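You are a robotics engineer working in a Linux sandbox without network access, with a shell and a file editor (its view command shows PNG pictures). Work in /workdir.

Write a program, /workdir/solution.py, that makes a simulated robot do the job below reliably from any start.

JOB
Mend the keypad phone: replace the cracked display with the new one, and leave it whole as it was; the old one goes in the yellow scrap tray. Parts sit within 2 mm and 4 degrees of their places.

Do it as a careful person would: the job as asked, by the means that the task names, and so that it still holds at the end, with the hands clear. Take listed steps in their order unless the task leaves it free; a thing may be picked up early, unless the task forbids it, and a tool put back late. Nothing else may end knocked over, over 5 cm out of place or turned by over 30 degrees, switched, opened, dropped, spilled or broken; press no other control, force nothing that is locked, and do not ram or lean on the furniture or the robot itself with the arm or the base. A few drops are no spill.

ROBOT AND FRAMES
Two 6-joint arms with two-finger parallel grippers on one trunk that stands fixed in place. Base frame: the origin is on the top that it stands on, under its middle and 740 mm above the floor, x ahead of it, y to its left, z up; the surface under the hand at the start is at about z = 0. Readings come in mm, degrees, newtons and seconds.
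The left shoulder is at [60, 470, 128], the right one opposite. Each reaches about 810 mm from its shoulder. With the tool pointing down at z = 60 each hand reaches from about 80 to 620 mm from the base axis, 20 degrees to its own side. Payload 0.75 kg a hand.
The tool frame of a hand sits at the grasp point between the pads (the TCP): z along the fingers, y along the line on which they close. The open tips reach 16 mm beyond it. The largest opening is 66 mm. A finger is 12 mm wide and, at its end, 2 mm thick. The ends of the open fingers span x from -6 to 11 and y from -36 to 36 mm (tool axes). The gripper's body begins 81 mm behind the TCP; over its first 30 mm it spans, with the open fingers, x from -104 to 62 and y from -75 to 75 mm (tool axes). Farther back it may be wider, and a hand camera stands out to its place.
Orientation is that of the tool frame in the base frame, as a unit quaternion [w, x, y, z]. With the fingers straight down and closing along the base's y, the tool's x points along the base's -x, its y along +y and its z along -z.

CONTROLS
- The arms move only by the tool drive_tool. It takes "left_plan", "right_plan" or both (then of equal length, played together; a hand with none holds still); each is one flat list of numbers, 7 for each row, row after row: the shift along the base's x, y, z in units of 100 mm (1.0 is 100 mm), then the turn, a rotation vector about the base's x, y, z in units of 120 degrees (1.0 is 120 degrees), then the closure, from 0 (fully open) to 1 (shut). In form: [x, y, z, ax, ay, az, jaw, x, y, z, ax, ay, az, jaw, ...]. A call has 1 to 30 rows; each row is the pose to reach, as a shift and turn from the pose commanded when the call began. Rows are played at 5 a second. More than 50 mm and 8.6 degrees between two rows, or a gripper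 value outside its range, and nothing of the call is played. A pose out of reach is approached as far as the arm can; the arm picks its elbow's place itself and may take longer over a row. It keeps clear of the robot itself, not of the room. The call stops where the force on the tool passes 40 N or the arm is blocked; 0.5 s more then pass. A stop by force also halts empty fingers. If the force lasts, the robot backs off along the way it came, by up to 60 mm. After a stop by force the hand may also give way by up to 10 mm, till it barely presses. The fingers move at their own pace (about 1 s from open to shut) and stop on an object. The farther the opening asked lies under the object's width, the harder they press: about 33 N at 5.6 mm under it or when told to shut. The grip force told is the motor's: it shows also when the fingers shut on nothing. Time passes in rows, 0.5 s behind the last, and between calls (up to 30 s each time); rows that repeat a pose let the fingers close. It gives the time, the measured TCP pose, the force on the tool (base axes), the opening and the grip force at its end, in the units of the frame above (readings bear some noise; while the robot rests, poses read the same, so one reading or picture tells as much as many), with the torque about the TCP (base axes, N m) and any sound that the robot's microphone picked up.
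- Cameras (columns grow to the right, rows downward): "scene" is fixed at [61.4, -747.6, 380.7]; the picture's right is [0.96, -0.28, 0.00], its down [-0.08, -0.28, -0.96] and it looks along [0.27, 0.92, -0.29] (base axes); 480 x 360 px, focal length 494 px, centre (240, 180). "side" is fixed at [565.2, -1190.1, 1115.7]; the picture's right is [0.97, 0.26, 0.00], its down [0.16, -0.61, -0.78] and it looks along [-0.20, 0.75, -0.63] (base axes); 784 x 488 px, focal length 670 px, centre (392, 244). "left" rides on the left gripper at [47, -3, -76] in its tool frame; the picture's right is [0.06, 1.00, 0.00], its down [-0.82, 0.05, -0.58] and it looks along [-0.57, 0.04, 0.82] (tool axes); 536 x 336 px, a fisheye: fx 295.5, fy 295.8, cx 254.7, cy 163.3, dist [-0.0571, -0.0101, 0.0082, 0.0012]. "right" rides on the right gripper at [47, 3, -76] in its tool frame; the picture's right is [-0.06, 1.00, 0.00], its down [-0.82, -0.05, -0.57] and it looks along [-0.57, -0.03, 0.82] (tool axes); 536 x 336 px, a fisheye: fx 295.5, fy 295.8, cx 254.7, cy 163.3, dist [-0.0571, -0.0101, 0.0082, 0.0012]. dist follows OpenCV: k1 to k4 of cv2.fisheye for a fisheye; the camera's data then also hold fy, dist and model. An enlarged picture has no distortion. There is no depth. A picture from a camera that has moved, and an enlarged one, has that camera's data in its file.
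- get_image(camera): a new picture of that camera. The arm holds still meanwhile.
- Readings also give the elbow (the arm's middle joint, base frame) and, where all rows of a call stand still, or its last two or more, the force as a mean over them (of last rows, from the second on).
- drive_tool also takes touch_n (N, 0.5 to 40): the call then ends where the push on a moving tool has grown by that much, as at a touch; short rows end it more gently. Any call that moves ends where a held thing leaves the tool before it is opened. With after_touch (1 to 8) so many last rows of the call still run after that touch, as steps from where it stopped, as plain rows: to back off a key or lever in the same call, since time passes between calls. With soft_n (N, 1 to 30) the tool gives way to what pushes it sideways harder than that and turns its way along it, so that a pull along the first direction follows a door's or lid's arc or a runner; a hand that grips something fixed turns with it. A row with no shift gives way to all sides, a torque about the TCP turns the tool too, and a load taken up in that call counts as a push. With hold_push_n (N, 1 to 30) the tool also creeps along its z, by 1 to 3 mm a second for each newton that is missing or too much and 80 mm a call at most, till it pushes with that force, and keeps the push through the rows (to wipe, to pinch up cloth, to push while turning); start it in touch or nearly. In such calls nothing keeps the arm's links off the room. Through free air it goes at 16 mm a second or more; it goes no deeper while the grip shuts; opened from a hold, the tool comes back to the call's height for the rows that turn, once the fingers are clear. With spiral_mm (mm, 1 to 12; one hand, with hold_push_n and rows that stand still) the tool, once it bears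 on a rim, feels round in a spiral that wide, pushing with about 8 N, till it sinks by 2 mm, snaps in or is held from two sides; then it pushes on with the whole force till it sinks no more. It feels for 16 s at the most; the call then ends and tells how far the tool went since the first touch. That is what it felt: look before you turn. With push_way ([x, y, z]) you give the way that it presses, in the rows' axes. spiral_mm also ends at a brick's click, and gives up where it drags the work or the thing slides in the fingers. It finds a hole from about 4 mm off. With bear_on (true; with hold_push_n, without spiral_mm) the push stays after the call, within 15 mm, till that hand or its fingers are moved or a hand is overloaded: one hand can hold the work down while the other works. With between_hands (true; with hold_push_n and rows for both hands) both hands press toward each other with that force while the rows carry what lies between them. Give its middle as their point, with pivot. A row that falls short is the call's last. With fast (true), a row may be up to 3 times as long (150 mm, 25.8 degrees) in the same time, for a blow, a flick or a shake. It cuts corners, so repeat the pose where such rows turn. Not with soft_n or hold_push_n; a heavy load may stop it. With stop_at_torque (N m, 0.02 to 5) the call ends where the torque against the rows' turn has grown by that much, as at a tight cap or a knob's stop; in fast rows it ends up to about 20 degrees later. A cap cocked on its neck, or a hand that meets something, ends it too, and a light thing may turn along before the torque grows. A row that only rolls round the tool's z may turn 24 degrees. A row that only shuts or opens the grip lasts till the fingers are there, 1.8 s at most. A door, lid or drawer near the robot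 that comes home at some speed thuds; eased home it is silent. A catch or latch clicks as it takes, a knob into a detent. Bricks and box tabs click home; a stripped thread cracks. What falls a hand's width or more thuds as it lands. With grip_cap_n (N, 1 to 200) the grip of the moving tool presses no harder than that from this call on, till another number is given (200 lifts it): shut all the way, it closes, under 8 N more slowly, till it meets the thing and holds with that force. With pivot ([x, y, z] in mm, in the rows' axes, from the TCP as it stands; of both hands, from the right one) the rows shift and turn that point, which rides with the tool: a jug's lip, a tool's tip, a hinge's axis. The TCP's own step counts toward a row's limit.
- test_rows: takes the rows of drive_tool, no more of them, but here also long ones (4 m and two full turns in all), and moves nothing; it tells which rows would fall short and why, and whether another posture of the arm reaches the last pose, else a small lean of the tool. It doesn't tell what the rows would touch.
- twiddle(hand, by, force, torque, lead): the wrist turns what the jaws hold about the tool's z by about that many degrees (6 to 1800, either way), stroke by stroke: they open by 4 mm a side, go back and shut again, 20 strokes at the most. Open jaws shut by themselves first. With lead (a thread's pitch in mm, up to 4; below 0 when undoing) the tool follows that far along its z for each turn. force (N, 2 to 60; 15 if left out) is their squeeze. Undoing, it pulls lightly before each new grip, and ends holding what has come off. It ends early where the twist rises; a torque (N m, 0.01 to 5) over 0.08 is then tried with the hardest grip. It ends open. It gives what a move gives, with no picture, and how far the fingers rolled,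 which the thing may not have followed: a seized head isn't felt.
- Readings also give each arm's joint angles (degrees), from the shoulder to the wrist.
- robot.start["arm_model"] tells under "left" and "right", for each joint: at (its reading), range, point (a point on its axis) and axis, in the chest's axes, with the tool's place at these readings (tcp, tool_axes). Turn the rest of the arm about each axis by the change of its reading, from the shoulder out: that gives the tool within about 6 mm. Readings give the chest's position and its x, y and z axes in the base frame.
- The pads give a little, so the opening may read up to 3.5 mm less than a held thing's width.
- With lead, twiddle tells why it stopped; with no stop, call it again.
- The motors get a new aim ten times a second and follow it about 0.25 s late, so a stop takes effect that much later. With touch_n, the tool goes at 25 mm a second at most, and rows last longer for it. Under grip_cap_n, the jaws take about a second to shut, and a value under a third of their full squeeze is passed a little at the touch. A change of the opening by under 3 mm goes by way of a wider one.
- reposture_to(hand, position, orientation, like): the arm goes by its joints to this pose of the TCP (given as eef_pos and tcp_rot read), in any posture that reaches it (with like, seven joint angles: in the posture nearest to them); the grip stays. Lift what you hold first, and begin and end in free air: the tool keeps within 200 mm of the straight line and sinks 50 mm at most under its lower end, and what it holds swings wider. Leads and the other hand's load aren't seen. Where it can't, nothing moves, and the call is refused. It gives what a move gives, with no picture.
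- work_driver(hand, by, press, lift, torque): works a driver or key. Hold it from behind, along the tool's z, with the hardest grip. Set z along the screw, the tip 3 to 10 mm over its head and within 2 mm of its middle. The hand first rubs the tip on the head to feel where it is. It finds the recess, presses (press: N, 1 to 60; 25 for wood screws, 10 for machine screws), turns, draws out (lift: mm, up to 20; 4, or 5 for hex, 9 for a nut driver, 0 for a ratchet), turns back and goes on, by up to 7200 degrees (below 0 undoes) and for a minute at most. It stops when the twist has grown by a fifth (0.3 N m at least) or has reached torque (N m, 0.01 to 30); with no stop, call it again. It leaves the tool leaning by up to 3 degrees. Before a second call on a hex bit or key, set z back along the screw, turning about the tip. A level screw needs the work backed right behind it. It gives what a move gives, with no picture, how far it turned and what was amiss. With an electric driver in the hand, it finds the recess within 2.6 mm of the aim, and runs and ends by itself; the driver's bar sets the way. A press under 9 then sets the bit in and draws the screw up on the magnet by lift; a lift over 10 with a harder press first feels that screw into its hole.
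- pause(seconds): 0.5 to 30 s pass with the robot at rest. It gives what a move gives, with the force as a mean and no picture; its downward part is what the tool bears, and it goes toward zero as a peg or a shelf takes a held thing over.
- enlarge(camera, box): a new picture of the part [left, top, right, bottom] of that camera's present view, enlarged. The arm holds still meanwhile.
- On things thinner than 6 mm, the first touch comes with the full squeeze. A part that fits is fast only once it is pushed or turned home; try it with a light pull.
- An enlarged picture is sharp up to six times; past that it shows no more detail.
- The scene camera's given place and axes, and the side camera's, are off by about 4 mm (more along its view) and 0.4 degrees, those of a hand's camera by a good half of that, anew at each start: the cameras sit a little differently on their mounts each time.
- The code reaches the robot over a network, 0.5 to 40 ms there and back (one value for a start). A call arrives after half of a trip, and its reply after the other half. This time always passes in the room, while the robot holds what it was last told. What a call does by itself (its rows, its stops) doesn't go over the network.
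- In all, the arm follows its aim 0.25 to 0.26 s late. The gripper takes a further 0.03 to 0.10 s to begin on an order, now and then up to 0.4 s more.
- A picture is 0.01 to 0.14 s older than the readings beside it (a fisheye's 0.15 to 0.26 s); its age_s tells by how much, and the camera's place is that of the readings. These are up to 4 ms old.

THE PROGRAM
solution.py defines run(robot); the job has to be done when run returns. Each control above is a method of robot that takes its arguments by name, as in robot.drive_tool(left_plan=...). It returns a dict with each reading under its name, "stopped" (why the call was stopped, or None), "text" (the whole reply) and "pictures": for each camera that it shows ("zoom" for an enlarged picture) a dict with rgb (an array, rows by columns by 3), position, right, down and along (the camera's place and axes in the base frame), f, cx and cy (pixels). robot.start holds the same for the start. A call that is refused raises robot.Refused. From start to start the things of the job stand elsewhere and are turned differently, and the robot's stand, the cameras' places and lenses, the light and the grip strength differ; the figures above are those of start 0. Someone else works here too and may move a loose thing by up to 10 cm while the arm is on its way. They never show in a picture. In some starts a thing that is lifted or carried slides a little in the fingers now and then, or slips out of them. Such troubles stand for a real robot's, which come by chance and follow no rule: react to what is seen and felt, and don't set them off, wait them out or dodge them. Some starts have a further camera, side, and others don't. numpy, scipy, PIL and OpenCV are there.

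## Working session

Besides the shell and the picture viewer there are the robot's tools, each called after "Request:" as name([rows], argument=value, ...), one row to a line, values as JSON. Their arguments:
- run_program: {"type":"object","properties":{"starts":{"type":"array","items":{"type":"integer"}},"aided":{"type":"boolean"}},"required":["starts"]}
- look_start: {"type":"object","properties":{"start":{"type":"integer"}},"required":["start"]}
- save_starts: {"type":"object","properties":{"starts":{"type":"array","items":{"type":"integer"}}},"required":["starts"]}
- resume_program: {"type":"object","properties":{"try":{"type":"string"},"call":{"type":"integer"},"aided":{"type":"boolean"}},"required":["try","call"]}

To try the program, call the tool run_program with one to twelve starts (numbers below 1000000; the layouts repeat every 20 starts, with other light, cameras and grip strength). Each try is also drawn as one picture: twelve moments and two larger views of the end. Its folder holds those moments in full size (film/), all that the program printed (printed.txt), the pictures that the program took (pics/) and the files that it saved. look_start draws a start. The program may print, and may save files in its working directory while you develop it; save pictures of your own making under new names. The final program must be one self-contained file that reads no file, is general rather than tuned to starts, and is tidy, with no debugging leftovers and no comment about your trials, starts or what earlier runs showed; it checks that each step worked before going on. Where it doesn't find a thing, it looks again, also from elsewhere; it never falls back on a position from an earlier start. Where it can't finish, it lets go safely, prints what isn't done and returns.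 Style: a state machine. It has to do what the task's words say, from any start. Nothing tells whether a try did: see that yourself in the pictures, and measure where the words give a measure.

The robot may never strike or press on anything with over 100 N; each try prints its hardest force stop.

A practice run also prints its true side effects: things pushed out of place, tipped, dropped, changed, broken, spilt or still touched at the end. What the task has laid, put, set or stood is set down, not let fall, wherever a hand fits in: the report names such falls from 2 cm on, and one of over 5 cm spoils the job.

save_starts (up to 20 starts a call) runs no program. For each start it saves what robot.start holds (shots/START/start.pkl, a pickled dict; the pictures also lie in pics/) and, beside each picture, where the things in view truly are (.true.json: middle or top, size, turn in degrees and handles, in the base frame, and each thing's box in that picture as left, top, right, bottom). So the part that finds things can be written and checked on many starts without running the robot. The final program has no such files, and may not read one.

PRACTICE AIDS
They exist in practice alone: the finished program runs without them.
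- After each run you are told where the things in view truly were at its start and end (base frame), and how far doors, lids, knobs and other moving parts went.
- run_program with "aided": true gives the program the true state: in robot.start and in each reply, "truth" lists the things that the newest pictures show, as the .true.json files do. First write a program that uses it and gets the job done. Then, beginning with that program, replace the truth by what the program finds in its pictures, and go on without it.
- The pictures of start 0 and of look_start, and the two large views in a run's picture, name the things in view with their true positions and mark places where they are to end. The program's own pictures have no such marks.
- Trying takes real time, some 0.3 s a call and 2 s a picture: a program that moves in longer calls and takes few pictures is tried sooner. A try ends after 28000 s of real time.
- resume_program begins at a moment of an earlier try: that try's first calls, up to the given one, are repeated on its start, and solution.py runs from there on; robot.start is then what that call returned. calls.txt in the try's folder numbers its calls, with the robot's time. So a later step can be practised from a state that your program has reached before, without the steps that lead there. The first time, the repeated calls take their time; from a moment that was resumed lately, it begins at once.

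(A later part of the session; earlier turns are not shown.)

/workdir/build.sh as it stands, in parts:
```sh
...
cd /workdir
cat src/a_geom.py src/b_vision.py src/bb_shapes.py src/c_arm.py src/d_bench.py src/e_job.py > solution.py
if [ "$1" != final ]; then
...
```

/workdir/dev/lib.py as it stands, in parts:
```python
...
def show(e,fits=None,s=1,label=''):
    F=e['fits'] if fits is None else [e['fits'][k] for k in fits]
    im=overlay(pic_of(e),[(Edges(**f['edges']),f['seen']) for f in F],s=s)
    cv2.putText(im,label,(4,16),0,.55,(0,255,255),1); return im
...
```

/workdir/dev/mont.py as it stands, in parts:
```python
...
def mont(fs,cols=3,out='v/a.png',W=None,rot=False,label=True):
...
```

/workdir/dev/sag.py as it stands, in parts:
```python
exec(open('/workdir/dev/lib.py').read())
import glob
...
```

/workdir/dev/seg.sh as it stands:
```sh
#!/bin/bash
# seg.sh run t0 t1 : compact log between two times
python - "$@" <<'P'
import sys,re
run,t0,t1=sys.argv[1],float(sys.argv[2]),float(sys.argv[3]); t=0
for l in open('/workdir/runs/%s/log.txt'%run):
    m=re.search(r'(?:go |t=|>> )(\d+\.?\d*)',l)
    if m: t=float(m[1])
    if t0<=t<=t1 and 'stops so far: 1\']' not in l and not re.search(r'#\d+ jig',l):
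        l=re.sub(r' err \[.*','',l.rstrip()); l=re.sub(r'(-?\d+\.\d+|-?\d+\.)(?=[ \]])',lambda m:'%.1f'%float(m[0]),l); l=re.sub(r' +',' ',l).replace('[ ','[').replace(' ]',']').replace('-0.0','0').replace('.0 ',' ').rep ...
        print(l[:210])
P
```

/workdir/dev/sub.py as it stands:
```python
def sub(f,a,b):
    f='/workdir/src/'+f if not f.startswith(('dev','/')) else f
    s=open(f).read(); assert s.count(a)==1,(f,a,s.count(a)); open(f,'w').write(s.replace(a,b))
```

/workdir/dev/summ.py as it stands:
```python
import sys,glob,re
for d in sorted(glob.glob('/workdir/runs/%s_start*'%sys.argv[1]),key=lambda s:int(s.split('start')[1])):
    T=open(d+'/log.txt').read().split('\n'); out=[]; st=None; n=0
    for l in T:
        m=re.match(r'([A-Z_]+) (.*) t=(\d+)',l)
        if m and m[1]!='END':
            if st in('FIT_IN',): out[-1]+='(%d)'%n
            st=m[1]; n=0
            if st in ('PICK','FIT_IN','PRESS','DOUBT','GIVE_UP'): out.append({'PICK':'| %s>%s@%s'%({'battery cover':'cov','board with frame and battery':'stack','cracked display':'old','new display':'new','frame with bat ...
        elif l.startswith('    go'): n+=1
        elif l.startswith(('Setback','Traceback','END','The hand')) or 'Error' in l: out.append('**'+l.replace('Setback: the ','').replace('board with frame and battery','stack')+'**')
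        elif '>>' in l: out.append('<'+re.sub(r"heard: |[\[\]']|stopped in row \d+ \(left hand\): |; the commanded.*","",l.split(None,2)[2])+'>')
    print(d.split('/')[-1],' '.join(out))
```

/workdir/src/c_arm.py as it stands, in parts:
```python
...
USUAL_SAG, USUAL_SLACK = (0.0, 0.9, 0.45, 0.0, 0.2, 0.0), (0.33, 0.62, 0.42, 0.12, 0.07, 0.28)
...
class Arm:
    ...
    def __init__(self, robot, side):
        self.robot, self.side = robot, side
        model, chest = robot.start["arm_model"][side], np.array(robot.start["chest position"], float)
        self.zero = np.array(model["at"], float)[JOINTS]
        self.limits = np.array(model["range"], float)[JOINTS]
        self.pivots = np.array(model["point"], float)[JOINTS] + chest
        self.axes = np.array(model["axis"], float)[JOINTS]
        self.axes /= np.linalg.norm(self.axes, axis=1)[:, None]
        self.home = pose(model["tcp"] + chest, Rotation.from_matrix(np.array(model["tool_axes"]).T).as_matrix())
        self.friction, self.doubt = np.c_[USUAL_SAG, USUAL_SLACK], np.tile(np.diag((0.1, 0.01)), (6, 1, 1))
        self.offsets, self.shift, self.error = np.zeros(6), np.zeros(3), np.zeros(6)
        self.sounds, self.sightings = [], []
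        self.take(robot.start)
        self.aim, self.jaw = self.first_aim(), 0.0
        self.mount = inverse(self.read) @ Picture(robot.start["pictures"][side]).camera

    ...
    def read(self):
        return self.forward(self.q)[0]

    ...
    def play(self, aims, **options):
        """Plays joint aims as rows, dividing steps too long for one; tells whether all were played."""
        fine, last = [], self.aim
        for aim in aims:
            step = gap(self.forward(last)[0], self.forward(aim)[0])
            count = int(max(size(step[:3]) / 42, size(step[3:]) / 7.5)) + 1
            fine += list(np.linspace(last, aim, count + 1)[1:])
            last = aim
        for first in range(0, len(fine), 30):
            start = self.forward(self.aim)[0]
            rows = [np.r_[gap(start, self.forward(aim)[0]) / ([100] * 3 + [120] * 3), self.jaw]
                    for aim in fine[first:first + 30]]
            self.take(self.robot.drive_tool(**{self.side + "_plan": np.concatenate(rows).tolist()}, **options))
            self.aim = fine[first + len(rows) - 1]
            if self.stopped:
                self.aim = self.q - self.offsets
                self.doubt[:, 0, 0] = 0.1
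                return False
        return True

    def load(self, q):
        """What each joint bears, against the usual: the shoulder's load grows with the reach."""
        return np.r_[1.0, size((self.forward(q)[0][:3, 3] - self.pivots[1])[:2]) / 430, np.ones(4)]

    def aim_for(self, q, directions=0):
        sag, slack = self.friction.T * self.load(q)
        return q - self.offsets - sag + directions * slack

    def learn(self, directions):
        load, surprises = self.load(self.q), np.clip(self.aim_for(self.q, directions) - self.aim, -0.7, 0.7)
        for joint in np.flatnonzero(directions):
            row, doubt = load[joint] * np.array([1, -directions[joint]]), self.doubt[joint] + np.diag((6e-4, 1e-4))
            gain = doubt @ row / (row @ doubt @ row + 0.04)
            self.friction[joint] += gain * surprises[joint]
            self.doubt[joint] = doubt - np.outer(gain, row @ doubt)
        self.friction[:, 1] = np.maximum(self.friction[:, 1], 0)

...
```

Request:
run_program(starts=[0,1,3,7,8,48], aided=true)

```text
start 0: the program ran to its end; ended at 526 s after 334 calls; force stops 0; side effects: none; picture: runs/028_start0/film.png
truly, at the start (base frame, mm): new display middle [233.0, 170.0, 14.0], turned -90.0 degrees; front shell middle [263.0, -20.0, 24.0], turned -90.0 degrees; battery cover middle [263.0, -20.0, 29.0], turned -90.0 degrees; yellow scrap tray top [368.0, 195.0, 4.0], turned 90.0 degrees; scrap tray middle [368.0, 195.0, 12.0], turned -90.0 degrees; leaflet middle [580.0, -48.0, 133.0], turned -86.0 degrees; wide camera middle [335.0, -435.0, 15.0], turned -90.0 degrees; loudspeaker middle [279.0, -435.0, 15.0], turned -90.0 degrees; card reader middle [391.0, -435.0, 15.0], turned -90.0 degrees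; headphone socket middle [223.0, -435.0, 16.0], turned -90.0 degrees; zoom camera middle [335.0, -493.0, 15.0], turned -90.0 degrees; camera bezel middle [391.0, -493.0, 15.0], turned -90.0 degrees; vibration motor middle [279.0, -493.0, 15.0], turned -90.0 degrees; small parts board middle [316.0, -493.0, 7.0], turned -90.0 degrees
truly, at the end (base frame, mm): new display middle [263.0, 6.0, 24.0], turned -90.0 degrees; front shell middle [263.0, -20.0, 24.0], turned -90.0 degrees; battery cover middle [263.0, -20.0, 29.0], turned -90.0 degrees; cracked display middle [368.0, 195.0, 6.0], turned -90.0 degrees; yellow scrap tray top [368.0, 195.0, 4.0], turned 90.0 degrees; scrap tray middle [368.0, 195.0, 12.0], turned -90.0 degrees; wide camera middle [335.0, -435.0, 15.0], turned -90.0 degrees; loudspeaker middle [279.0, -435.0, 15.0], turned -90.0 degrees; card reader middle [391.0, -435.0, 15.0], turned -90.0 degrees; headphone socket middle [223.0, -435.0, 16.0], turned -90.0 degrees; zoom camera middle [335.0, -493.0, 15.0], turned -90.0 degrees; vibration motor middle [279.0, -493.0, 15.0], turned -90.0 degrees; camera bezel middle [391.0, -493.0, 15.0], turned -90.0 degrees; small parts board middle [316.0, -493.0, 7.0], turned -90.0 degrees; earpiece middle [223.0, -493.0, 15.0], turned -90.0 degrees; chip shield middle [335.0, -551.0, 15.0], turned -90.0 degrees
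END t=526 steps left 0, pictures 104

start 1: the program ran to its end; ended at 469 s after 253 calls; force stops 0; side effects: none; picture: runs/028_start1/film.png
truly, at the start (base frame, mm): new display middle [233.0, 170.0, 14.0], turned -90.0 degrees; front shell middle [263.0, -20.0, 24.0], turned -90.0 degrees; battery cover middle [263.0, -20.0, 29.0], turned -90.0 degrees; yellow scrap tray top [368.0, 195.0, 4.0], turned 90.0 degrees; leaflet middle [572.0, -68.0, 133.0], turned -84.0 degrees; scrap tray middle [368.0, 195.0, 12.0], turned -90.0 degrees; wide camera middle [335.0, -435.0, 15.0], turned -90.0 degrees; loudspeaker middle [279.0, -435.0, 15.0], turned -90.0 degrees; card reader middle [391.0, -435.0, 15.0], turned -90.0 degrees; headphone socket middle [223.0, -435.0, 16.0], turned -90.0 degrees; zoom camera middle [335.0, -493.0, 15.0], turned -90.0 degrees; vibration motor middle [279.0, -493.0, 15.0], turned -90.0 degrees; camera bezel middle [391.0, -493.0, 15.0], turned -90.0 degrees; small parts board middle [316.0, -493.0, 7.0], turned -90.0 degrees; earpiece middle [223.0, -493.0, 15.0], turned -90.0 degrees
truly, at the end (base frame, mm): new display middle [263.0, 6.0, 24.0], turned -90.0 degrees; keypad middle [263.0, -45.0, 24.0], turned -90.0 degrees; circuit board middle [158.0, -18.0, 3.0], turned 0.0 degrees; block battery middle [179.0, -18.0, 5.0], turned 0.0 degrees; front shell middle [263.0, -20.0, 24.0], turned -90.0 degrees; battery frame middle [176.0, -18.0, 3.0], turned 0.0 degrees; battery cover middle [158.0, 50.0, 7.0], turned 0.0 degrees; cracked display middle [369.0, 195.0, 6.0], turned -90.0 degrees; yellow scrap tray top [368.0, 195.0, 4.0], turned 90.0 degrees; wide camera middle [335.0, -435.0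, 15.0], turned -90.0 degrees; loudspeaker middle [279.0, -435.0, 15.0], turned -90.0 degrees; card reader middle [391.0, -435.0, 15.0], turned -90.0 degrees; headphone socket middle [223.0, -435.0, 16.0], turned -90.0 degrees; zoom camera middle [335.0, -493.0, 15.0], turned -90.0 degrees; vibration motor middle [279.0, -493.0, 15.0], turned -90.0 degrees; camera bezel middle [391.0, -493.0, 15.0], turned -90.0 degrees
Not done: the board with frame and battery is not fitted.
Not done: the battery cover is not fitted.
END t=469 steps left 2, pictures 65

start 3: the program ran to its end; ended at 411 s after 236 calls; force stops 0; side effects: none; picture: runs/028_start3/film.png
truly, at the start (base frame, mm): new display middle [233.0, 270.0, 14.0], turned -90.0 degrees; front shell middle [263.0, 80.0, 24.0], turned -90.0 degrees; battery cover middle [263.0, 80.0, 29.0], turned -90.0 degrees; yellow scrap tray top [368.0, 295.0, 4.0], turned 90.0 degrees; speaker cover middle [403.0, -451.0, 9.0], turned -90.0 degrees; chip shield middle [335.0, -451.0, 15.0], turned -90.0 degrees; camera bezel middle [391.0, -393.0, 15.0], turned -90.0 degrees; zoom camera middle [335.0, -393.0, 15.0], turned -90.0 degrees; port board middle [279.0, -451.0, 15.0], turned -90.0 degrees; small parts board middle [316.0, -393.0, 7.0], turned -90.0 degrees; card reader middle [391.0, -335.0, 15.0], turned -90.0 degrees; vibration motor middle [279.0, -393.0, 15.0], turned -90.0 degrees; wide camera middle [335.0, -335.0, 15.0], turned -90.0 degrees; selfie camera middle [223.0, -451.0, 15.0], turned -90.0 degrees; loudspeaker middle [279.0, -335.0, 15.0], turned -90.0 degrees; earpiece middle [223.0, -393.0, 15.0], turned -90.0 degrees
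truly, at the end (base frame, mm): new display middle [263.0, 106.0, 24.0], turned -90.0 degrees; front shell middle [263.0, 80.0, 24.0], turned -90.0 degrees; battery cover middle [263.0, 80.0, 29.0], turned -90.0 degrees; cracked display middle [369.0, 294.0, 6.0], turned -90.0 degrees; yellow scrap tray top [368.0, 295.0, 4.0], turned 90.0 degrees; scrap tray middle [368.0, 295.0, 12.0], turned -90.0 degrees; wide camera middle [335.0, -335.0, 15.0], turned -90.0 degrees; loudspeaker middle [279.0, -335.0, 15.0], turned -90.0 degrees; zoom camera middle [335.0, -393.0, 15.0], turned -90.0 degrees; card reader middle [391.0, -335.0, 15.0], turned -90.0 degrees; vibration motor middle [279.0, -393.0, 15.0], turned -90.0 degrees; headphone socket middle [223.0, -335.0, 16.0], turned -90.0 degrees; camera bezel middle [391.0, -393.0, 15.0], turned -90.0 degrees; small parts board middle [316.0, -393.0, 7.0], turned -90.0 degrees; earpiece middle [223.0, -393.0, 15.0], turned -90.0 degrees; chip shield middle [335.0, -451.0, 15.0], turned -90.0 degrees
END t=411 steps left 0, pictures 61

start 7: the program ran to its end; ended at 1880 s after 1122 calls; force stops 0; side effects: none; picture: runs/028_start7/film.png
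truly, at the start (base frame, mm): new display middle [183.0, 220.0, 14.0], turned -85.0 degrees; front shell middle [213.0, 30.0, 24.0], turned -90.0 degrees; battery cover middle [213.0, 30.0, 29.0], turned -90.0 degrees; yellow scrap tray top [318.0, 245.0, 4.0], turned 90.0 degrees; leaflet middle [501.0, 59.0, 133.0], turned -89.0 degrees; scrap tray middle [318.0, 245.0, 12.0], turned -90.0 degrees; card reader middle [341.0, -385.0, 15.0], turned -90.0 degrees; wide camera middle [285.0, -385.0, 15.0], turned -90.0 degrees; loudspeaker middle [229.0, -385.0, 15.0], turned -90.0 degrees
truly, at the end (base frame, mm): new display middle [213.0, 56.0, 24.0], turned -90.0 degrees; keypad middle [212.0, 5.0, 25.0], turned -91.0 degrees; circuit board middle [264.0, 46.0, 7.0], turned 86.0 degrees; block battery middle [109.0, -40.0, 4.0], turned 0.0 degrees; front shell middle [213.0, 30.0, 24.0], turned -90.0 degrees; battery frame middle [107.0, -40.0, 2.0], turned 0.0 degrees; battery cover middle [108.0, 99.0, 7.0], turned 0.0 degrees; cracked display middle [317.0, 245.0, 6.0], turned -90.0 degrees; yellow scrap tray top [318.0, 245.0, 4.0], turned 90.0 degrees; leaflet middle [501.0, 59.0, 133.0], turned -89.0 degrees; scrap tray middle [318.0, 245.0, 12.0], turned -90.0 degrees; card reader middle [341.0, -385.0, 15.0], turned -90.0 degrees; wide camera middle [285.0, -385.0, 15.0], turned -90.0 degrees; loudspeaker middle [229.0, -385.0, 15.0], turned -90.0 degrees; camera bezel middle [341.0, -443.0, 15.0], turned -90.0 degrees; zoom camera middle [285.0, -443.0, 15.0], turned -90.0 degrees
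Not done: the circuit board is not fitted.
Not done: the frame with battery is not fitted.
Not done: the battery cover is not fitted.
END t=1880 steps left 3, pictures 242

start 8: the program ran to its end; ended at 335 s after 192 calls; force stops 0; side effects: none; picture: runs/028_start8/film.png
truly, at the start (base frame, mm): new display middle [283.0, 170.0, 14.0], turned -90.0 degrees; front shell middle [313.0, -20.0, 24.0], turned -90.0 degrees; battery cover middle [313.0, -20.0, 29.0], turned -90.0 degrees; yellow scrap tray top [418.0, 195.0, 4.0], turned 90.0 degrees; scrap tray middle [418.0, 195.0, 12.0], turned -90.0 degrees; leaflet middle [638.0, 88.0, 133.0], turned -91.0 degrees; loudspeaker middle [329.0, -435.0, 15.0], turned -90.0 degrees; wide camera middle [385.0, -435.0, 15.0], turned -90.0 degrees; headphone socket middle [273.0, -435.0, 16.0], turned -90.0 degrees; card reader middle [441.0, -435.0, 15.0], turned -90.0 degrees; vibration motor middle [329.0, -493.0, 15.0], turned -90.0 degrees
truly, at the end (base frame, mm): new display middle [313.0, 6.0, 24.0], turned -90.0 degrees; front shell middle [313.0, -20.0, 24.0], turned -90.0 degrees; battery cover middle [313.0, -20.0, 29.0], turned -90.0 degrees; cracked display middle [417.0, 195.0, 6.0], turned -90.0 degrees; yellow scrap tray top [418.0, 195.0, 4.0], turned 90.0 degrees; scrap tray middle [418.0, 195.0, 12.0], turned -90.0 degrees; leaflet middle [638.0, 88.0, 133.0], turned -91.0 degrees; loudspeaker middle [329.0, -435.0, 15.0], turned -90.0 degrees; headphone socket middle [273.0, -435.0, 16.0], turned -90.0 degrees; wide camera middle [385.0, -435.0, 15.0], turned -90.0 degrees; vibration motor middle [329.0, -493.0, 15.0], turned -90.0 degrees; earpiece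 middle [273.0, -493.0, 15.0], turned -90.0 degrees; zoom camera middle [385.0, -493.0, 15.0], turned -90.0 degrees; small parts board middle [366.0, -493.0, 7.0], turned -90.0 degrees; camera bezel middle [441.0, -493.0, 15.0], turned -90.0 degrees; port board middle [329.0, -551.0, 15.0], turned -90.0 degrees
END t=336 steps left 0, pictures 51

start 48: the program ran to its end; ended at 637 s after 388 calls; force stops 0; side effects: none; picture: runs/028_start48/film.png
truly, at the start (base frame, mm): new display middle [283.0, 170.0, 14.0], turned -90.0 degrees; front shell middle [313.0, -20.0, 24.0], turned -90.0 degrees; battery cover middle [313.0, -20.0, 29.0], turned -90.0 degrees; yellow scrap tray top [418.0, 195.0, 4.0], turned 90.0 degrees; scrap tray middle [418.0, 195.0, 12.0], turned -90.0 degrees; leaflet middle [638.0, 88.0, 133.0], turned -91.0 degrees; loudspeaker middle [329.0, -435.0, 15.0], turned -90.0 degrees; headphone socket middle [273.0, -435.0, 16.0], turned -90.0 degrees; wide camera middle [385.0, -435.0, 15.0], turned -90.0 degrees; card reader middle [441.0, -435.0, 15.0], turned -90.0 degrees; vibration motor middle [329.0, -493.0, 15.0], turned -90.0 degrees; earpiece middle [273.0, -493.0, 15.0], turned -90.0 degrees; zoom camera middle [385.0, -493.0, 15.0], turned -90.0 degrees; small parts board middle [366.0, -493.0, 7.0], turned -90.0 degrees
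truly, at the end (base frame, mm): new display middle [313.0, 6.0, 24.0], turned -90.0 degrees; front shell middle [313.0, -20.0, 24.0], turned -90.0 degrees; battery cover middle [313.0, -20.0, 29.0], turned -90.0 degrees; cracked display middle [417.0, 195.0, 6.0], turned -90.0 degrees; yellow scrap tray top [419.0, 195.0, 4.0], turned 90.0 degrees; scrap tray middle [419.0, 195.0, 12.0], turned -90.0 degrees; leaflet middle [638.0, 88.0, 133.0], turned -91.0 degrees; loudspeaker middle [329.0, -435.0, 15.0], turned -90.0 degrees; headphone socket middle [273.0, -435.0, 16.0], turned -90.0 degrees; wide camera middle [385.0, -435.0, 15.0], turned -90.0 degrees; vibration motor middle [329.0, -493.0, 15.0], turned -90.0 degrees; earpiece middle [273.0, -493.0, 15.0], turned -90.0 degrees; zoom camera middle [385.0, -493.0, 15.0], turned -90.0 degrees; small parts board middle [366.0, -493.0, 7.0], turned -90.0 degrees; port board middle [329.0, -551.0, 15.0], turned -90.0 degrees; selfie camera middle [273.0, -551.0, 15.0], turned -90.0 degrees
END t=637 steps left 0, pictures 121
```

```bash
cd /workdir && python dev/summ.py 028 | cut -c1-2600
```

```text
028_start0 | cov>a@40 <pop> | stack>a@87 <pop> | old>s@143 | new>h@189 fit_in <the held thing left the tool> **new display left the fingers**(2) | new>h@219 fit_in(6) | stack>h@265 fit_in(7) <snap> | cov>h@343 **fingers did not get down beside the battery cover** | cov>h@390 **fingers did not get down beside the battery cover** | cov>h@428 fit_in(20) <snap> **END t=526 steps left 0, pictures 104**
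028_start1 | cov>a@42 <pop> | stack>a@89 <pop> | old>s@154 | new>h@201 fit_in(5) | stack>h@238 **stack is no longer where it was** | stack>h@253 **stack is no longer where it was** | stack>h@269 **stack is no longer where it was** | stack>h@285 **stack is no longer where it was** | stack>h@301 **stack is no longer where it was** | stack>h@316 **stack is no longer where it was** | stack>h@331 **stack is no longer where it was** | stack>h@347 **stack is no longer where it was** | stack>h@362 **stack is no longer where it was** | stack>h@378 **stack is no longer where it was** | stack>h@394 **stack is no longer where it was** | stack>h@409 **stack is no longer where it was** | stack>h@425 **stack is no longer where it was** | stack>h@441 **stack is no longer where it was** | stack>h@456 **stack is no longer where it was** give_up **END t=469 steps left 2, pictures 65**
028_start3 | cov>a@38 <pop> | stack>a@85 <pop> | old>s@142 | new>h@188 fit_in <the held thing left the tool> **new display left the fingers**(2) | new>h@218 fit_in <the held thing left the tool> **new display left the fingers**(2) | new>h@272 fit_in(5) | stack>h@315 fit_in <snap>(4) | cov>h@359 fit_in(4) <snap> **END t=411 steps left 0, pictures 61**
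028_start7 | cov>a@38 <pop> | stack>a@89 <pop> | old>s@145 | new>h@218 fit_in(11) | stack>h@265 fit_in(26) <snap> <pop> | pack>a@390 <snap> <pop> | board>h@471 fit_in <the held thing left the tool> **circuit board left the fingers**(3) | board>h@519 **fingers did not get down beside the circuit board** | board>h@631 **fingers did not get down beside the circuit board** | board>h@741 **fingers did not get down beside the circuit board** | board>h@837 **fingers did not get down beside the circuit board** | board>h@932 **fingers did not get down beside the circuit board** | board>h@1018 **fingers did not get down beside the circuit board** | board>h@1112 **fingers did not get down beside the circuit board** | board>h@1211 **fingers did not get down beside the circuit board** | board>h@1320 **fingers did not get down beside the circuit board** | board>h@1429 **fingers did not get down beside the circuit board** | board>h@1525 **fingers did not get down beside the circuit board** | board>h@1629 **fingers did not get down beside the circuit board** | board>h@1709 **fingers did not get down beside the circuit board** | board>h@1794 **fingers did not get down beside the circuit board** give_up **END t=1880 steps left 3, pictures 242**
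028_start8 | cov>a@38 <pop> | stack>a@87 <pop> | old>s@147 | new>h@194 fit_in(4) | stack>h@234 fit_in <snap>(5) | cov>h@280 fit_in(7) <snap> **END t=336 steps left 0, pictures 51**
028_start48 | cov>a@38 <pop> | stack>a@86 <pop> | old>s@160 | new>h@207 fit_in(5) | stack>h@248 fit_in <snap>(4) <pop> | pack>a@316 | board>h@366 fit_in(16) | pack>h@432 fit_in <snap>(4) | cov>h@487 fit_in(41) press <snap> **END t=637 steps left 0, pictures 121**
```

```bash
cd /workdir && dev/seg.sh 028_start1 228 255 | sed 's/T:.*circuit board/T: board/' | cut -c1-170; echo; dev/seg.sh 028_start0 320 395 | sed 's/T:.*battery cover/T: cover/' | cut -c1-150
```

```text
 go 230.5 [1.7 22.5 58] miss [0.3 -0.6 -1.4 0.1 -0.1 0] F [-0.8 -0.4 -1.4] w 65.9
 go 232.2 [0.3 29.6 58.1] miss [0.7 -1.3 -1.3 0.3 0.1 0] F [2.2 -5.6 -0.6] w 65.9
 #34 new displ n161 s1 at [0.3 25.6 22 0.2 -0.2 0]
 T: board [-105, 2, 3] y90 t0; block battery [-84, 2, 5] y90 t0; battery frame [-87, 2, 3] y90 t0; battery cover [-105, 70, 7] y90 t0; scrap tray [105, 215, 12] y0 t0
FINISH new display home t=232
PLAN new display home t=232
FIND_GOAL board with frame and battery home t=232
FIND_PART board with frame and battery home t=233
 go 237.9 [-136.3 2.4 58] miss [-1.1 0.1 -0.5 -0.1 -0.1 -0.2] F [1.2 -4.6 -1.2] w 65.9
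 #35 board wit n261 s0.9 at [-103.9 2.5 -0.1 -0.5 -1.2 90.3]
 whole board wit True
 T: board [-105, 2, 3] y90 t0; block battery [-84, 2, 5] y90 t0; battery frame [-87, 2, 3] y90 t0; battery cover [-105, 70, 7] y90 t0
PICK board with frame and battery home t=238
 go 241.8 [-91.9 2.5 58] miss [0.3 0.7 -0.9 0.1 0.2 0] F [-1.4 4.5 0.5] w 54.8
 go 244.1 [-91.9 2.5 11.1] miss [-0.8 -0.1 -0.2 0.1 0 0.1] F [0.7 -1.2 0.9] w 54.8
 #36 board wit n127 s0.6 at [-104 1.8 -0.5 0.4 -1.6 90.5]
 #36 board wit* n127 s0.6 at [-104 1.8 -0.5 0.4 -1.6 90.5]
 #36 board wit n126 s0.5 at [-104 1.8 -0.5 0.4 -1.6 90.5]
 T: board [-105, 2, 3] y90 t0; block battery [-84, 2, 5] y90 t0; battery frame [-87, 2, 3] y90 t0; battery cover [-105, 70, 7] y90 t0; scrap tray [105, 215, 12] y0 t0
Setback: the board with frame and battery is no longer where it was
RECOVER board with frame and battery home t=244
 go 249.8 [-92.7 2.4 58] miss [-0.4 -0.4 -0.5 -0.4 0 -0.1] F [0.5 -0.8 -1.1] w 54.8
PLAN board with frame and battery home t=250
FIND_GOAL board with frame and battery home t=250
FIND_PART board with frame and battery home t=251
 go 253.4 [-135.9 2.3 58] miss [0.5 -0.2 0.8 -0.4 -0.1 0] F [1 -4.5 -0.1] w 65.9
 #37 board wit n260 s0.9 at [-104.1 2.6 -0.2 -0.3 -1.2 90.3]
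 whole board wit True
 T: board [-105, 2, 3] y90 t0; block battery [-84, 2, 5] y90 t0; battery frame [-87, 2, 3] y90 t0; battery cover [-105, 70, 7] y90 t0
PICK board with frame and battery home t=253

 go 320.7 [-0.8 -15.4 36] miss [2.5 0.5 2.8 -0.7 0.1 -0.2] F [2.8 -5.7 -0.5] w 39.8
 #48 board wit n159 s0.9 at [1.9 0.2 38.1 -0.7 0.1 -0.1]
 go 322.3 [-0.8 -15.3 35.9] miss [1.2 0.4 1.5 -0.3 0.1 0.4] F [-1.2 3.9 -0.8] w 39.8
 #49 board wit n157 s0.8 at [0.4 0.3 36.9 -0.3 0.1 0.4]
 go 324.7 [-0.2 -15.3 26.4] miss [-0.4 -0.3 1.9 -0.6 0.2 -0.4] F [1.5 -0.6 1.5] w 39.8
 #50 board wit n157 s0.8 at [-0.3 -0.5 27.6 -0.7 0.2 -0.4]
 go 326.5 [0 -15.3 24.5] miss [0.2 0.4 2.9 -0.6 0.2 0] F [-1.5 4 2.1] w 39.8
 #51 board wit n161 s0.9 at [0.3 0.2 26.9 -0.7 0.1 0.2]
PUSH board with frame and battery home t=326
 >> 328.3 ['heard: snap']
 go 328.3 [0.1 -15.5 22.5] miss [-0.3 0.1 3.6 -0.4 0.1 0] F [0.9 -1.1 9.1] w 39.8
 go 333.4 [-0.5 -17.2 51] miss [-0.9 -1.3 5.3 -0.7 0.2 0.1] F [-0.4 -0.3 -1.6] w 54.8
CHECK board with frame and battery home t=333
 go 337 [0 31.7 65] miss [0.9 -0.7 3.6 -1 0.1 -0.2] F [1.5 -5.2 -1.3] w 65.7
 #52 board wit n293 s1 at [0.1 -0.3 25.5 -0.3 -0.1 0.3]
 whole board wit True
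 T: cover [-104, 69, 7] y90 t0; scrap tray [105, 215, 12] y0 t0
FINISH board with frame and battery home t=337
PLAN board with frame and battery home t=337
FIND_GOAL battery cover home t=337
FIND_PART battery cover home t=338
 go 342.8 [-141.6 69.2 58] miss [-0.3 0.1 4.8 1.5 -0.9 0.1] F [-0.2 -4.8 0.4] w 65.7
 #53 battery c n176 s1 at [-103.4 68.9 0.4 -0.3 -0.7 90.2]
 T: cover [-104, 69, 7] y90 t0; cracked display [105, 215, 6] y0 t0; sc
PICK battery cover home t=343
 go 346.2 [-103.4 68.9 58] miss [0.1 -0.3 3.4 1.3 -0.5 0.1] F [-0.7 2.9 -0.4] w 61.6
 go 348.6 [-103.4 68.9 20.4] miss [0.9 1.2 4.1 1.3 -0.4 0.2] F [-0.9 -0.1 2.2] w 61.6
 #54 battery c n144 s1 at [-104 68.8 -0.1 -0.1 -0.7 90.2]
 go 351.3 [-104 68.8 5.1] miss [1.3 2.5 4.1 1.5 -0.5 0.4] F [0.1 -0.1 1.4] w 61.6
 go 353.2 [-102.8 71.4 19.9] miss [2.5 1.6 4.7 1.2 -0.5 -0.2] F [0.6 0 -1.8] w 61.6
 #55 battery c n136 s1 at [-103.9 68.7 0 -0.2 -0.7 90.1]
 go 355.5 [-103.9 68.7 20] miss [2.1 1.6 6 1.4 -0.7 0.6] F [1.1 -4 -0.4] w 61.6
 #56 battery c n142 s1 at [-104 68.6 -0.2 -0.2 -0.7 90.2]
 go 358.4 [-104 68.6 3] miss [1 2.3 3.8 1.6 -0.5 0.2] F [0.2 -0.2 1.4] w 61.6
 go 360.5 [-103 71 19.8] miss [2.6 1.4 3.6 1.5 -0.6 0.1] F [0 -0.3 -1.4] w 61.6
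 #57 battery c n137 s1 at [-103.9 68.6 -0.4 -0.3 -0.7 90.2]
 go 362.8 [-103.9 68.6 19.6] miss [0.5 1.4 4.1 1.2 -0.5 0.1] F [0.8 -4 -0.5] w 61.6
 #58 battery c n144 s1 at [-103.9 68.7 -0.3 -0.2 -0.8 90.3]
 go 365.5 [-103.9 68.7 3] miss [0.7 2.8 2.1 1.4 -0.3 0.1] F [0.8 -0.7 0.8] w 61.6
 go 367.6 [-103.2 71.6 19.7] miss [2.5 1.4 4.7 1.2 -0.7 0.1] F [1 -1.1 -1.7] w 61.6
 #59 battery c n138 s1 at [-103.8 69 -0.3 -0.3 -0.7 90.5]
 go 369.9 [-103.8 69 19.7] miss [0.8 1.5 4 1.1 -0.5 0] F [1.2 -3.4 -0.6] w 61.6
 #60 battery c n144 s1 at [-103.9 69 -0.2 -0.1 -0.8 90.4]
 go 372.6 [-103.9 69 3] miss [0.8 3.7 2.8 1.3 -0.5 0] F [0.4 -0.4 0.1] w 61.6
 go 374.7 [-103.2 72.8 19.8] miss [2.3 1.7 4.8 1.1 -0.6 0.1] F [0.4 -0.8 -2.3] w 61.6
 #61 battery c n142 s1 at [-103.4 70.7 -0.1 -0.2 -0.8 90.9]
 go 376.8 [-103.4 70.7 19.9] miss [-0.4 1.4 4 1.3 -0.4 0.1] F [1.5 -3.5 -1] w 61.6
 #62 battery c n145 s1 at [-103.4 70.5 -0.1 -0.2 -0.8 90.9]
 go 379.5 [-103.4 70.5 3.1] miss [-0.1 3.3 1.9 1.2 -0.2 0.2] F [-1.1 0.4 0.9] w 61.6
 go 381.6 [-103.6 73.8 19.9] miss [2.1 2.1 4.9 1.2 -0.5 0.1] F [0 0 -1.6] w 61.6
 #63 battery c n143 s1 at [-103.6 71.5 -0.2 -0.3 -0.6 91]
 go 383.7 [-103.6 71.5 19.8] miss [0.7 3.1 2.6 1.1 -0.4 0.1] F [0.3 -2.8 -1.2] w 61.6
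 T: cover [-104, 72, 7] y91 t0; cracked display [105, 215, 6] y0 t0; sc
Setback: the fingers did not get down beside the battery cover
RECOVER battery cover home t=384
 go 386.2 [-102.9 74.9 58] miss [1.5 1.1 4.3 1.1 -0.3 0.1] F [0.9 -1 -1.9] w 61.6
PLAN battery cover home t=386
FIND_GOAL battery cover home t=386
FIND_PART battery cover home t=387
 go 389.6 [-141.6 70.8 58] miss [-0.8 1.7 1.8 1.5 -0.2 0] F [0.7 -3.1 0.1] w 65.7
 #64 battery c n176 s1 at [-102.8 71.8 0.2 -0.4 -0.7 91]
 T: cover [-104, 72, 7] y91 t0; cracked display [105, 215, 6] y0 t0; sc
PICK battery cover home t=390
 go 393 [-102.8 71.8 58] miss [-0.8 -0.6 2.7 0.7 0 -0.1] F [-1.5 3.2 -0.1] w 61.6
```

```bash
cd /workdir && grep -h "left the tool" runs/028_start*/log.txt | cut -c1-400; grep -h -B3 -A12 "left the tool" runs/028_start0/log.txt runs/028_start3/log.txt | grep -v "#\|T:" | cut -c1-200; grep -h "stopped" runs/02[0-5]*/log.txt | sed 's/.*stopped/stopped/; s/[0-9.]\+/N/g' | sort | uniq -c | sort -rn | head; head -5 runs/028_start0/calls.txt | cut -c1-300
```

```text
      >> 203.6 ['stopped in row 14 (left hand): the held thing left the tool; the commanded pose is now the measured one']
      >> 201.2 ['stopped in row 5 (left hand): the held thing left the tool; the commanded pose is now the measured one']
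      >> 256.1 ['stopped in row 9 (left hand): the held thing left the tool; the commanded pose is now the measured one']
      >> 500.4 ['stopped in row 20 (left hand): the held thing left the tool; the commanded pose is now the measured one']
FIT_IN new display home t=198 err [14.06  1.32 -0.61  0.09 -0.04 -0.02]
    go 200.3 [-31.2  189.26  37.22] miss [-0.82 -0.28 -0.01  0.09  0.31 -0.19] F [ 0.1  0.  -2.8] w 33.8
      >> 203.6 ['stopped in row 14 (left hand): the held thing left the tool; the commanded pose is now the measured one']
    go 203.6 [-0.02 25.61 37.22] miss [-0.07  2.08 -1.05  0.32 -0.12 -0.18] F [0.1 0.3 0.7] w 0.0
Setback: the new display left the fingers
RECOVER new display home t=204 err [14.06  1.32 -0.61  0.09 -0.04 -0.02]
    go 205.7 [-0.09 27.78 58.  ] miss [ 1.23 -2.78  8.3  -1.16 -0.6   0.02] F [ 0.5 -1.2 -2. ] w 0.0
PLAN new display home t=206 err [14.06  1.32 -0.61  0.09 -0.04 -0.02]
    go 210.1 [  0.08  73.17 100.  ] miss [ 0.85 -3.02  9.09 -1.53 -0.55  0.23] F [ 1.3 -4.8 -0.6] w 66.0
--
FIT_IN new display home t=198 err [ 9.64  2.89  0.34 -0.1   0.06 -0.06]
    go 199.9 [-28.86 188.38  37.13] miss [ 0.15 -0.3  -1.4  -0.07  0.03  0.1 ] F [ 0.9 -0.4 -1.5] w 33.8
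      >> 201.2 ['stopped in row 5 (left hand): the held thing left the tool; the commanded pose is now the measured one']
    go 201.2 [-0.02 24.94 37.13] miss [-12.77 121.63  -2.45   0.14   0.1   -0.34] F [ 1.7 -2.2 -0.2] w 0.0
Setback: the new display left the fingers
RECOVER new display home t=201 err [ 9.64  2.89  0.34 -0.1   0.06 -0.06]
    go 203.6 [-13.3  146.55  58.  ] miss [ 1.18 -0.93  9.17 -1.3  -0.64 -0.03] F [-0.3  1.1 -2.3] w 0.0
PLAN new display home t=204 err [ 9.64  2.89  0.34 -0.1   0.06 -0.06]
    go 207.9 [-13.   192.62 100.  ] miss [ 3.1   0.39  8.3  -1.04 -0.83 -0.07] F [ 1.8 -1.7 -0.7] w 66.0
--
FIT_IN new display home t=252 err [ 9.64  2.89  0.34 -0.1   0.06 -0.06]
    go 253.9 [-40.67 145.91  22.06] miss [ 0.15 -0.12  1.75 -0.18 -0.14  0.13] F [-0.2 -0.2 -2.4] w 34.1
      >> 256.1 ['stopped in row 9 (left hand): the held thing left the tool; the commanded pose is now the measured one']
    go 256.1 [-40.66 146.02  36.72] miss [-0.09 -0.38  0.86 -0.03  0.05  0.02] F [-0.4  1.2 -1.1] w 0.0
Setback: the new display left the fingers
RECOVER new display home t=256 err [ 9.64  2.89  0.34 -0.1   0.06 -0.06]
    go 258.3 [-40.77 145.62  58.  ] miss [ 1.2  -3.32 -0.78  0.19 -0.01  0.02] F [ 0.7  0.1 -1.6] w 0.0
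PLAN new display home t=258 err [ 9.64  2.89  0.34 -0.1   0.06 -0.06]
    go 262.6 [-33.94 188.99 100.  ] miss [-0.02 -4.03  0.27 -0.05 -0.18 -0.19] F [ 1.1 -1.6 -0.1] w 65.7
      4 stopped in row N (left hand): the held thing left the tool; the commanded pose is now the measured one']
      4 stopped in row N (left hand): the force on the tool passed its limit at N N (the readings are from after the stop); the commanded pose is now the measured one']
      4 stopped in row N (left hand): the force on the tool passed its limit at N N (the readings are from after the stop); the commanded pose is now the measured one
      3 stopped in row N (left hand): the arm was blocked (upper arm on something outside); the commanded pose is now the measured one']
      3 stopped in row N (left hand): the arm was blocked (upper arm on something outside); the commanded pose is now the measured one
      1 stopped in row N (left hand): the arm was blocked; the commanded pose is now the measured one']
      1 stopped in row N (left hand): the arm was blocked; the commanded pose is now the measured one
1 3.4 s drive_tool
2 4.5 s drive_tool
3 10.4 s drive_tool
4 10.4 s enlarge
5 11.7 s drive_tool
```

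```bash
cd /workdir && python - <<'E'
exec(open('dev/sub.py').read())
sub('c_arm.py','''        self.friction, self.doubt = np.c_[USUAL_SAG, USUAL_SLACK], np.tile(np.diag((0.1, 0.01)), (6, 1, 1))
''','''        self.friction, self.doubt = np.c_[USUAL_SAG, USUAL_SLACK], np.tile(np.diag((0.1, 0.01, 0)), (6, 1, 1))
''')
sub('c_arm.py','''                self.aim = self.q - self.offsets
                self.doubt[:, 0, 0] = 0.1
''','''                self.aim = self.aim_for(self.q)
                self.doubt[:, 2, 2] += 0.5
''')
sub('c_arm.py','''        load, surprises = self.load(self.q), np.clip(self.aim_for(self.q, directions) - self.aim, -0.7, 0.7)
        for joint in np.flatnonzero(directions):
            row, doubt = load[joint] * np.array([1, -directions[joint]]), self.doubt[joint] + np.diag((6e-4, 1e-4))
            gain = doubt @ row / (row @ doubt @ row + 0.04)
            self.friction[joint] += gain * surprises[joint]
            self.doubt[joint] = doubt - np.outer(gain, row @ doubt)
''','''        """Shares out each moved joint's miss among its sag, its slack and, after a stop, its aim."""
        load, misses, self.aim = self.load(self.q), self.aim_for(self.q, directions) - self.aim, self.aim.copy()
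        for joint in np.flatnonzero(directions):
            row = np.array([load[joint], -load[joint] * directions[joint], 1])
            doubt = self.doubt[joint] + np.diag((6e-4, 1e-4, 0))
            spread = np.sqrt(row @ doubt @ row + 0.04)
            gain = doubt @ row / spread ** 2
            change = gain * np.clip(misses[joint], -3 * spread, 3 * spread)
            self.friction[joint] += change[:2]
            self.aim[joint] += change[2]
            self.doubt[joint] = doubt - np.outer(gain, row @ doubt)
''')
exec(open('dev/lib.py').read())
L=load('028_start1')
mont([show(L[35],[-1],1,'#35'),show(L[36],[-1],1,'#36'),show(L[36],[],1,'#36')],3,W=640)
E
```

```text
(no output)
```

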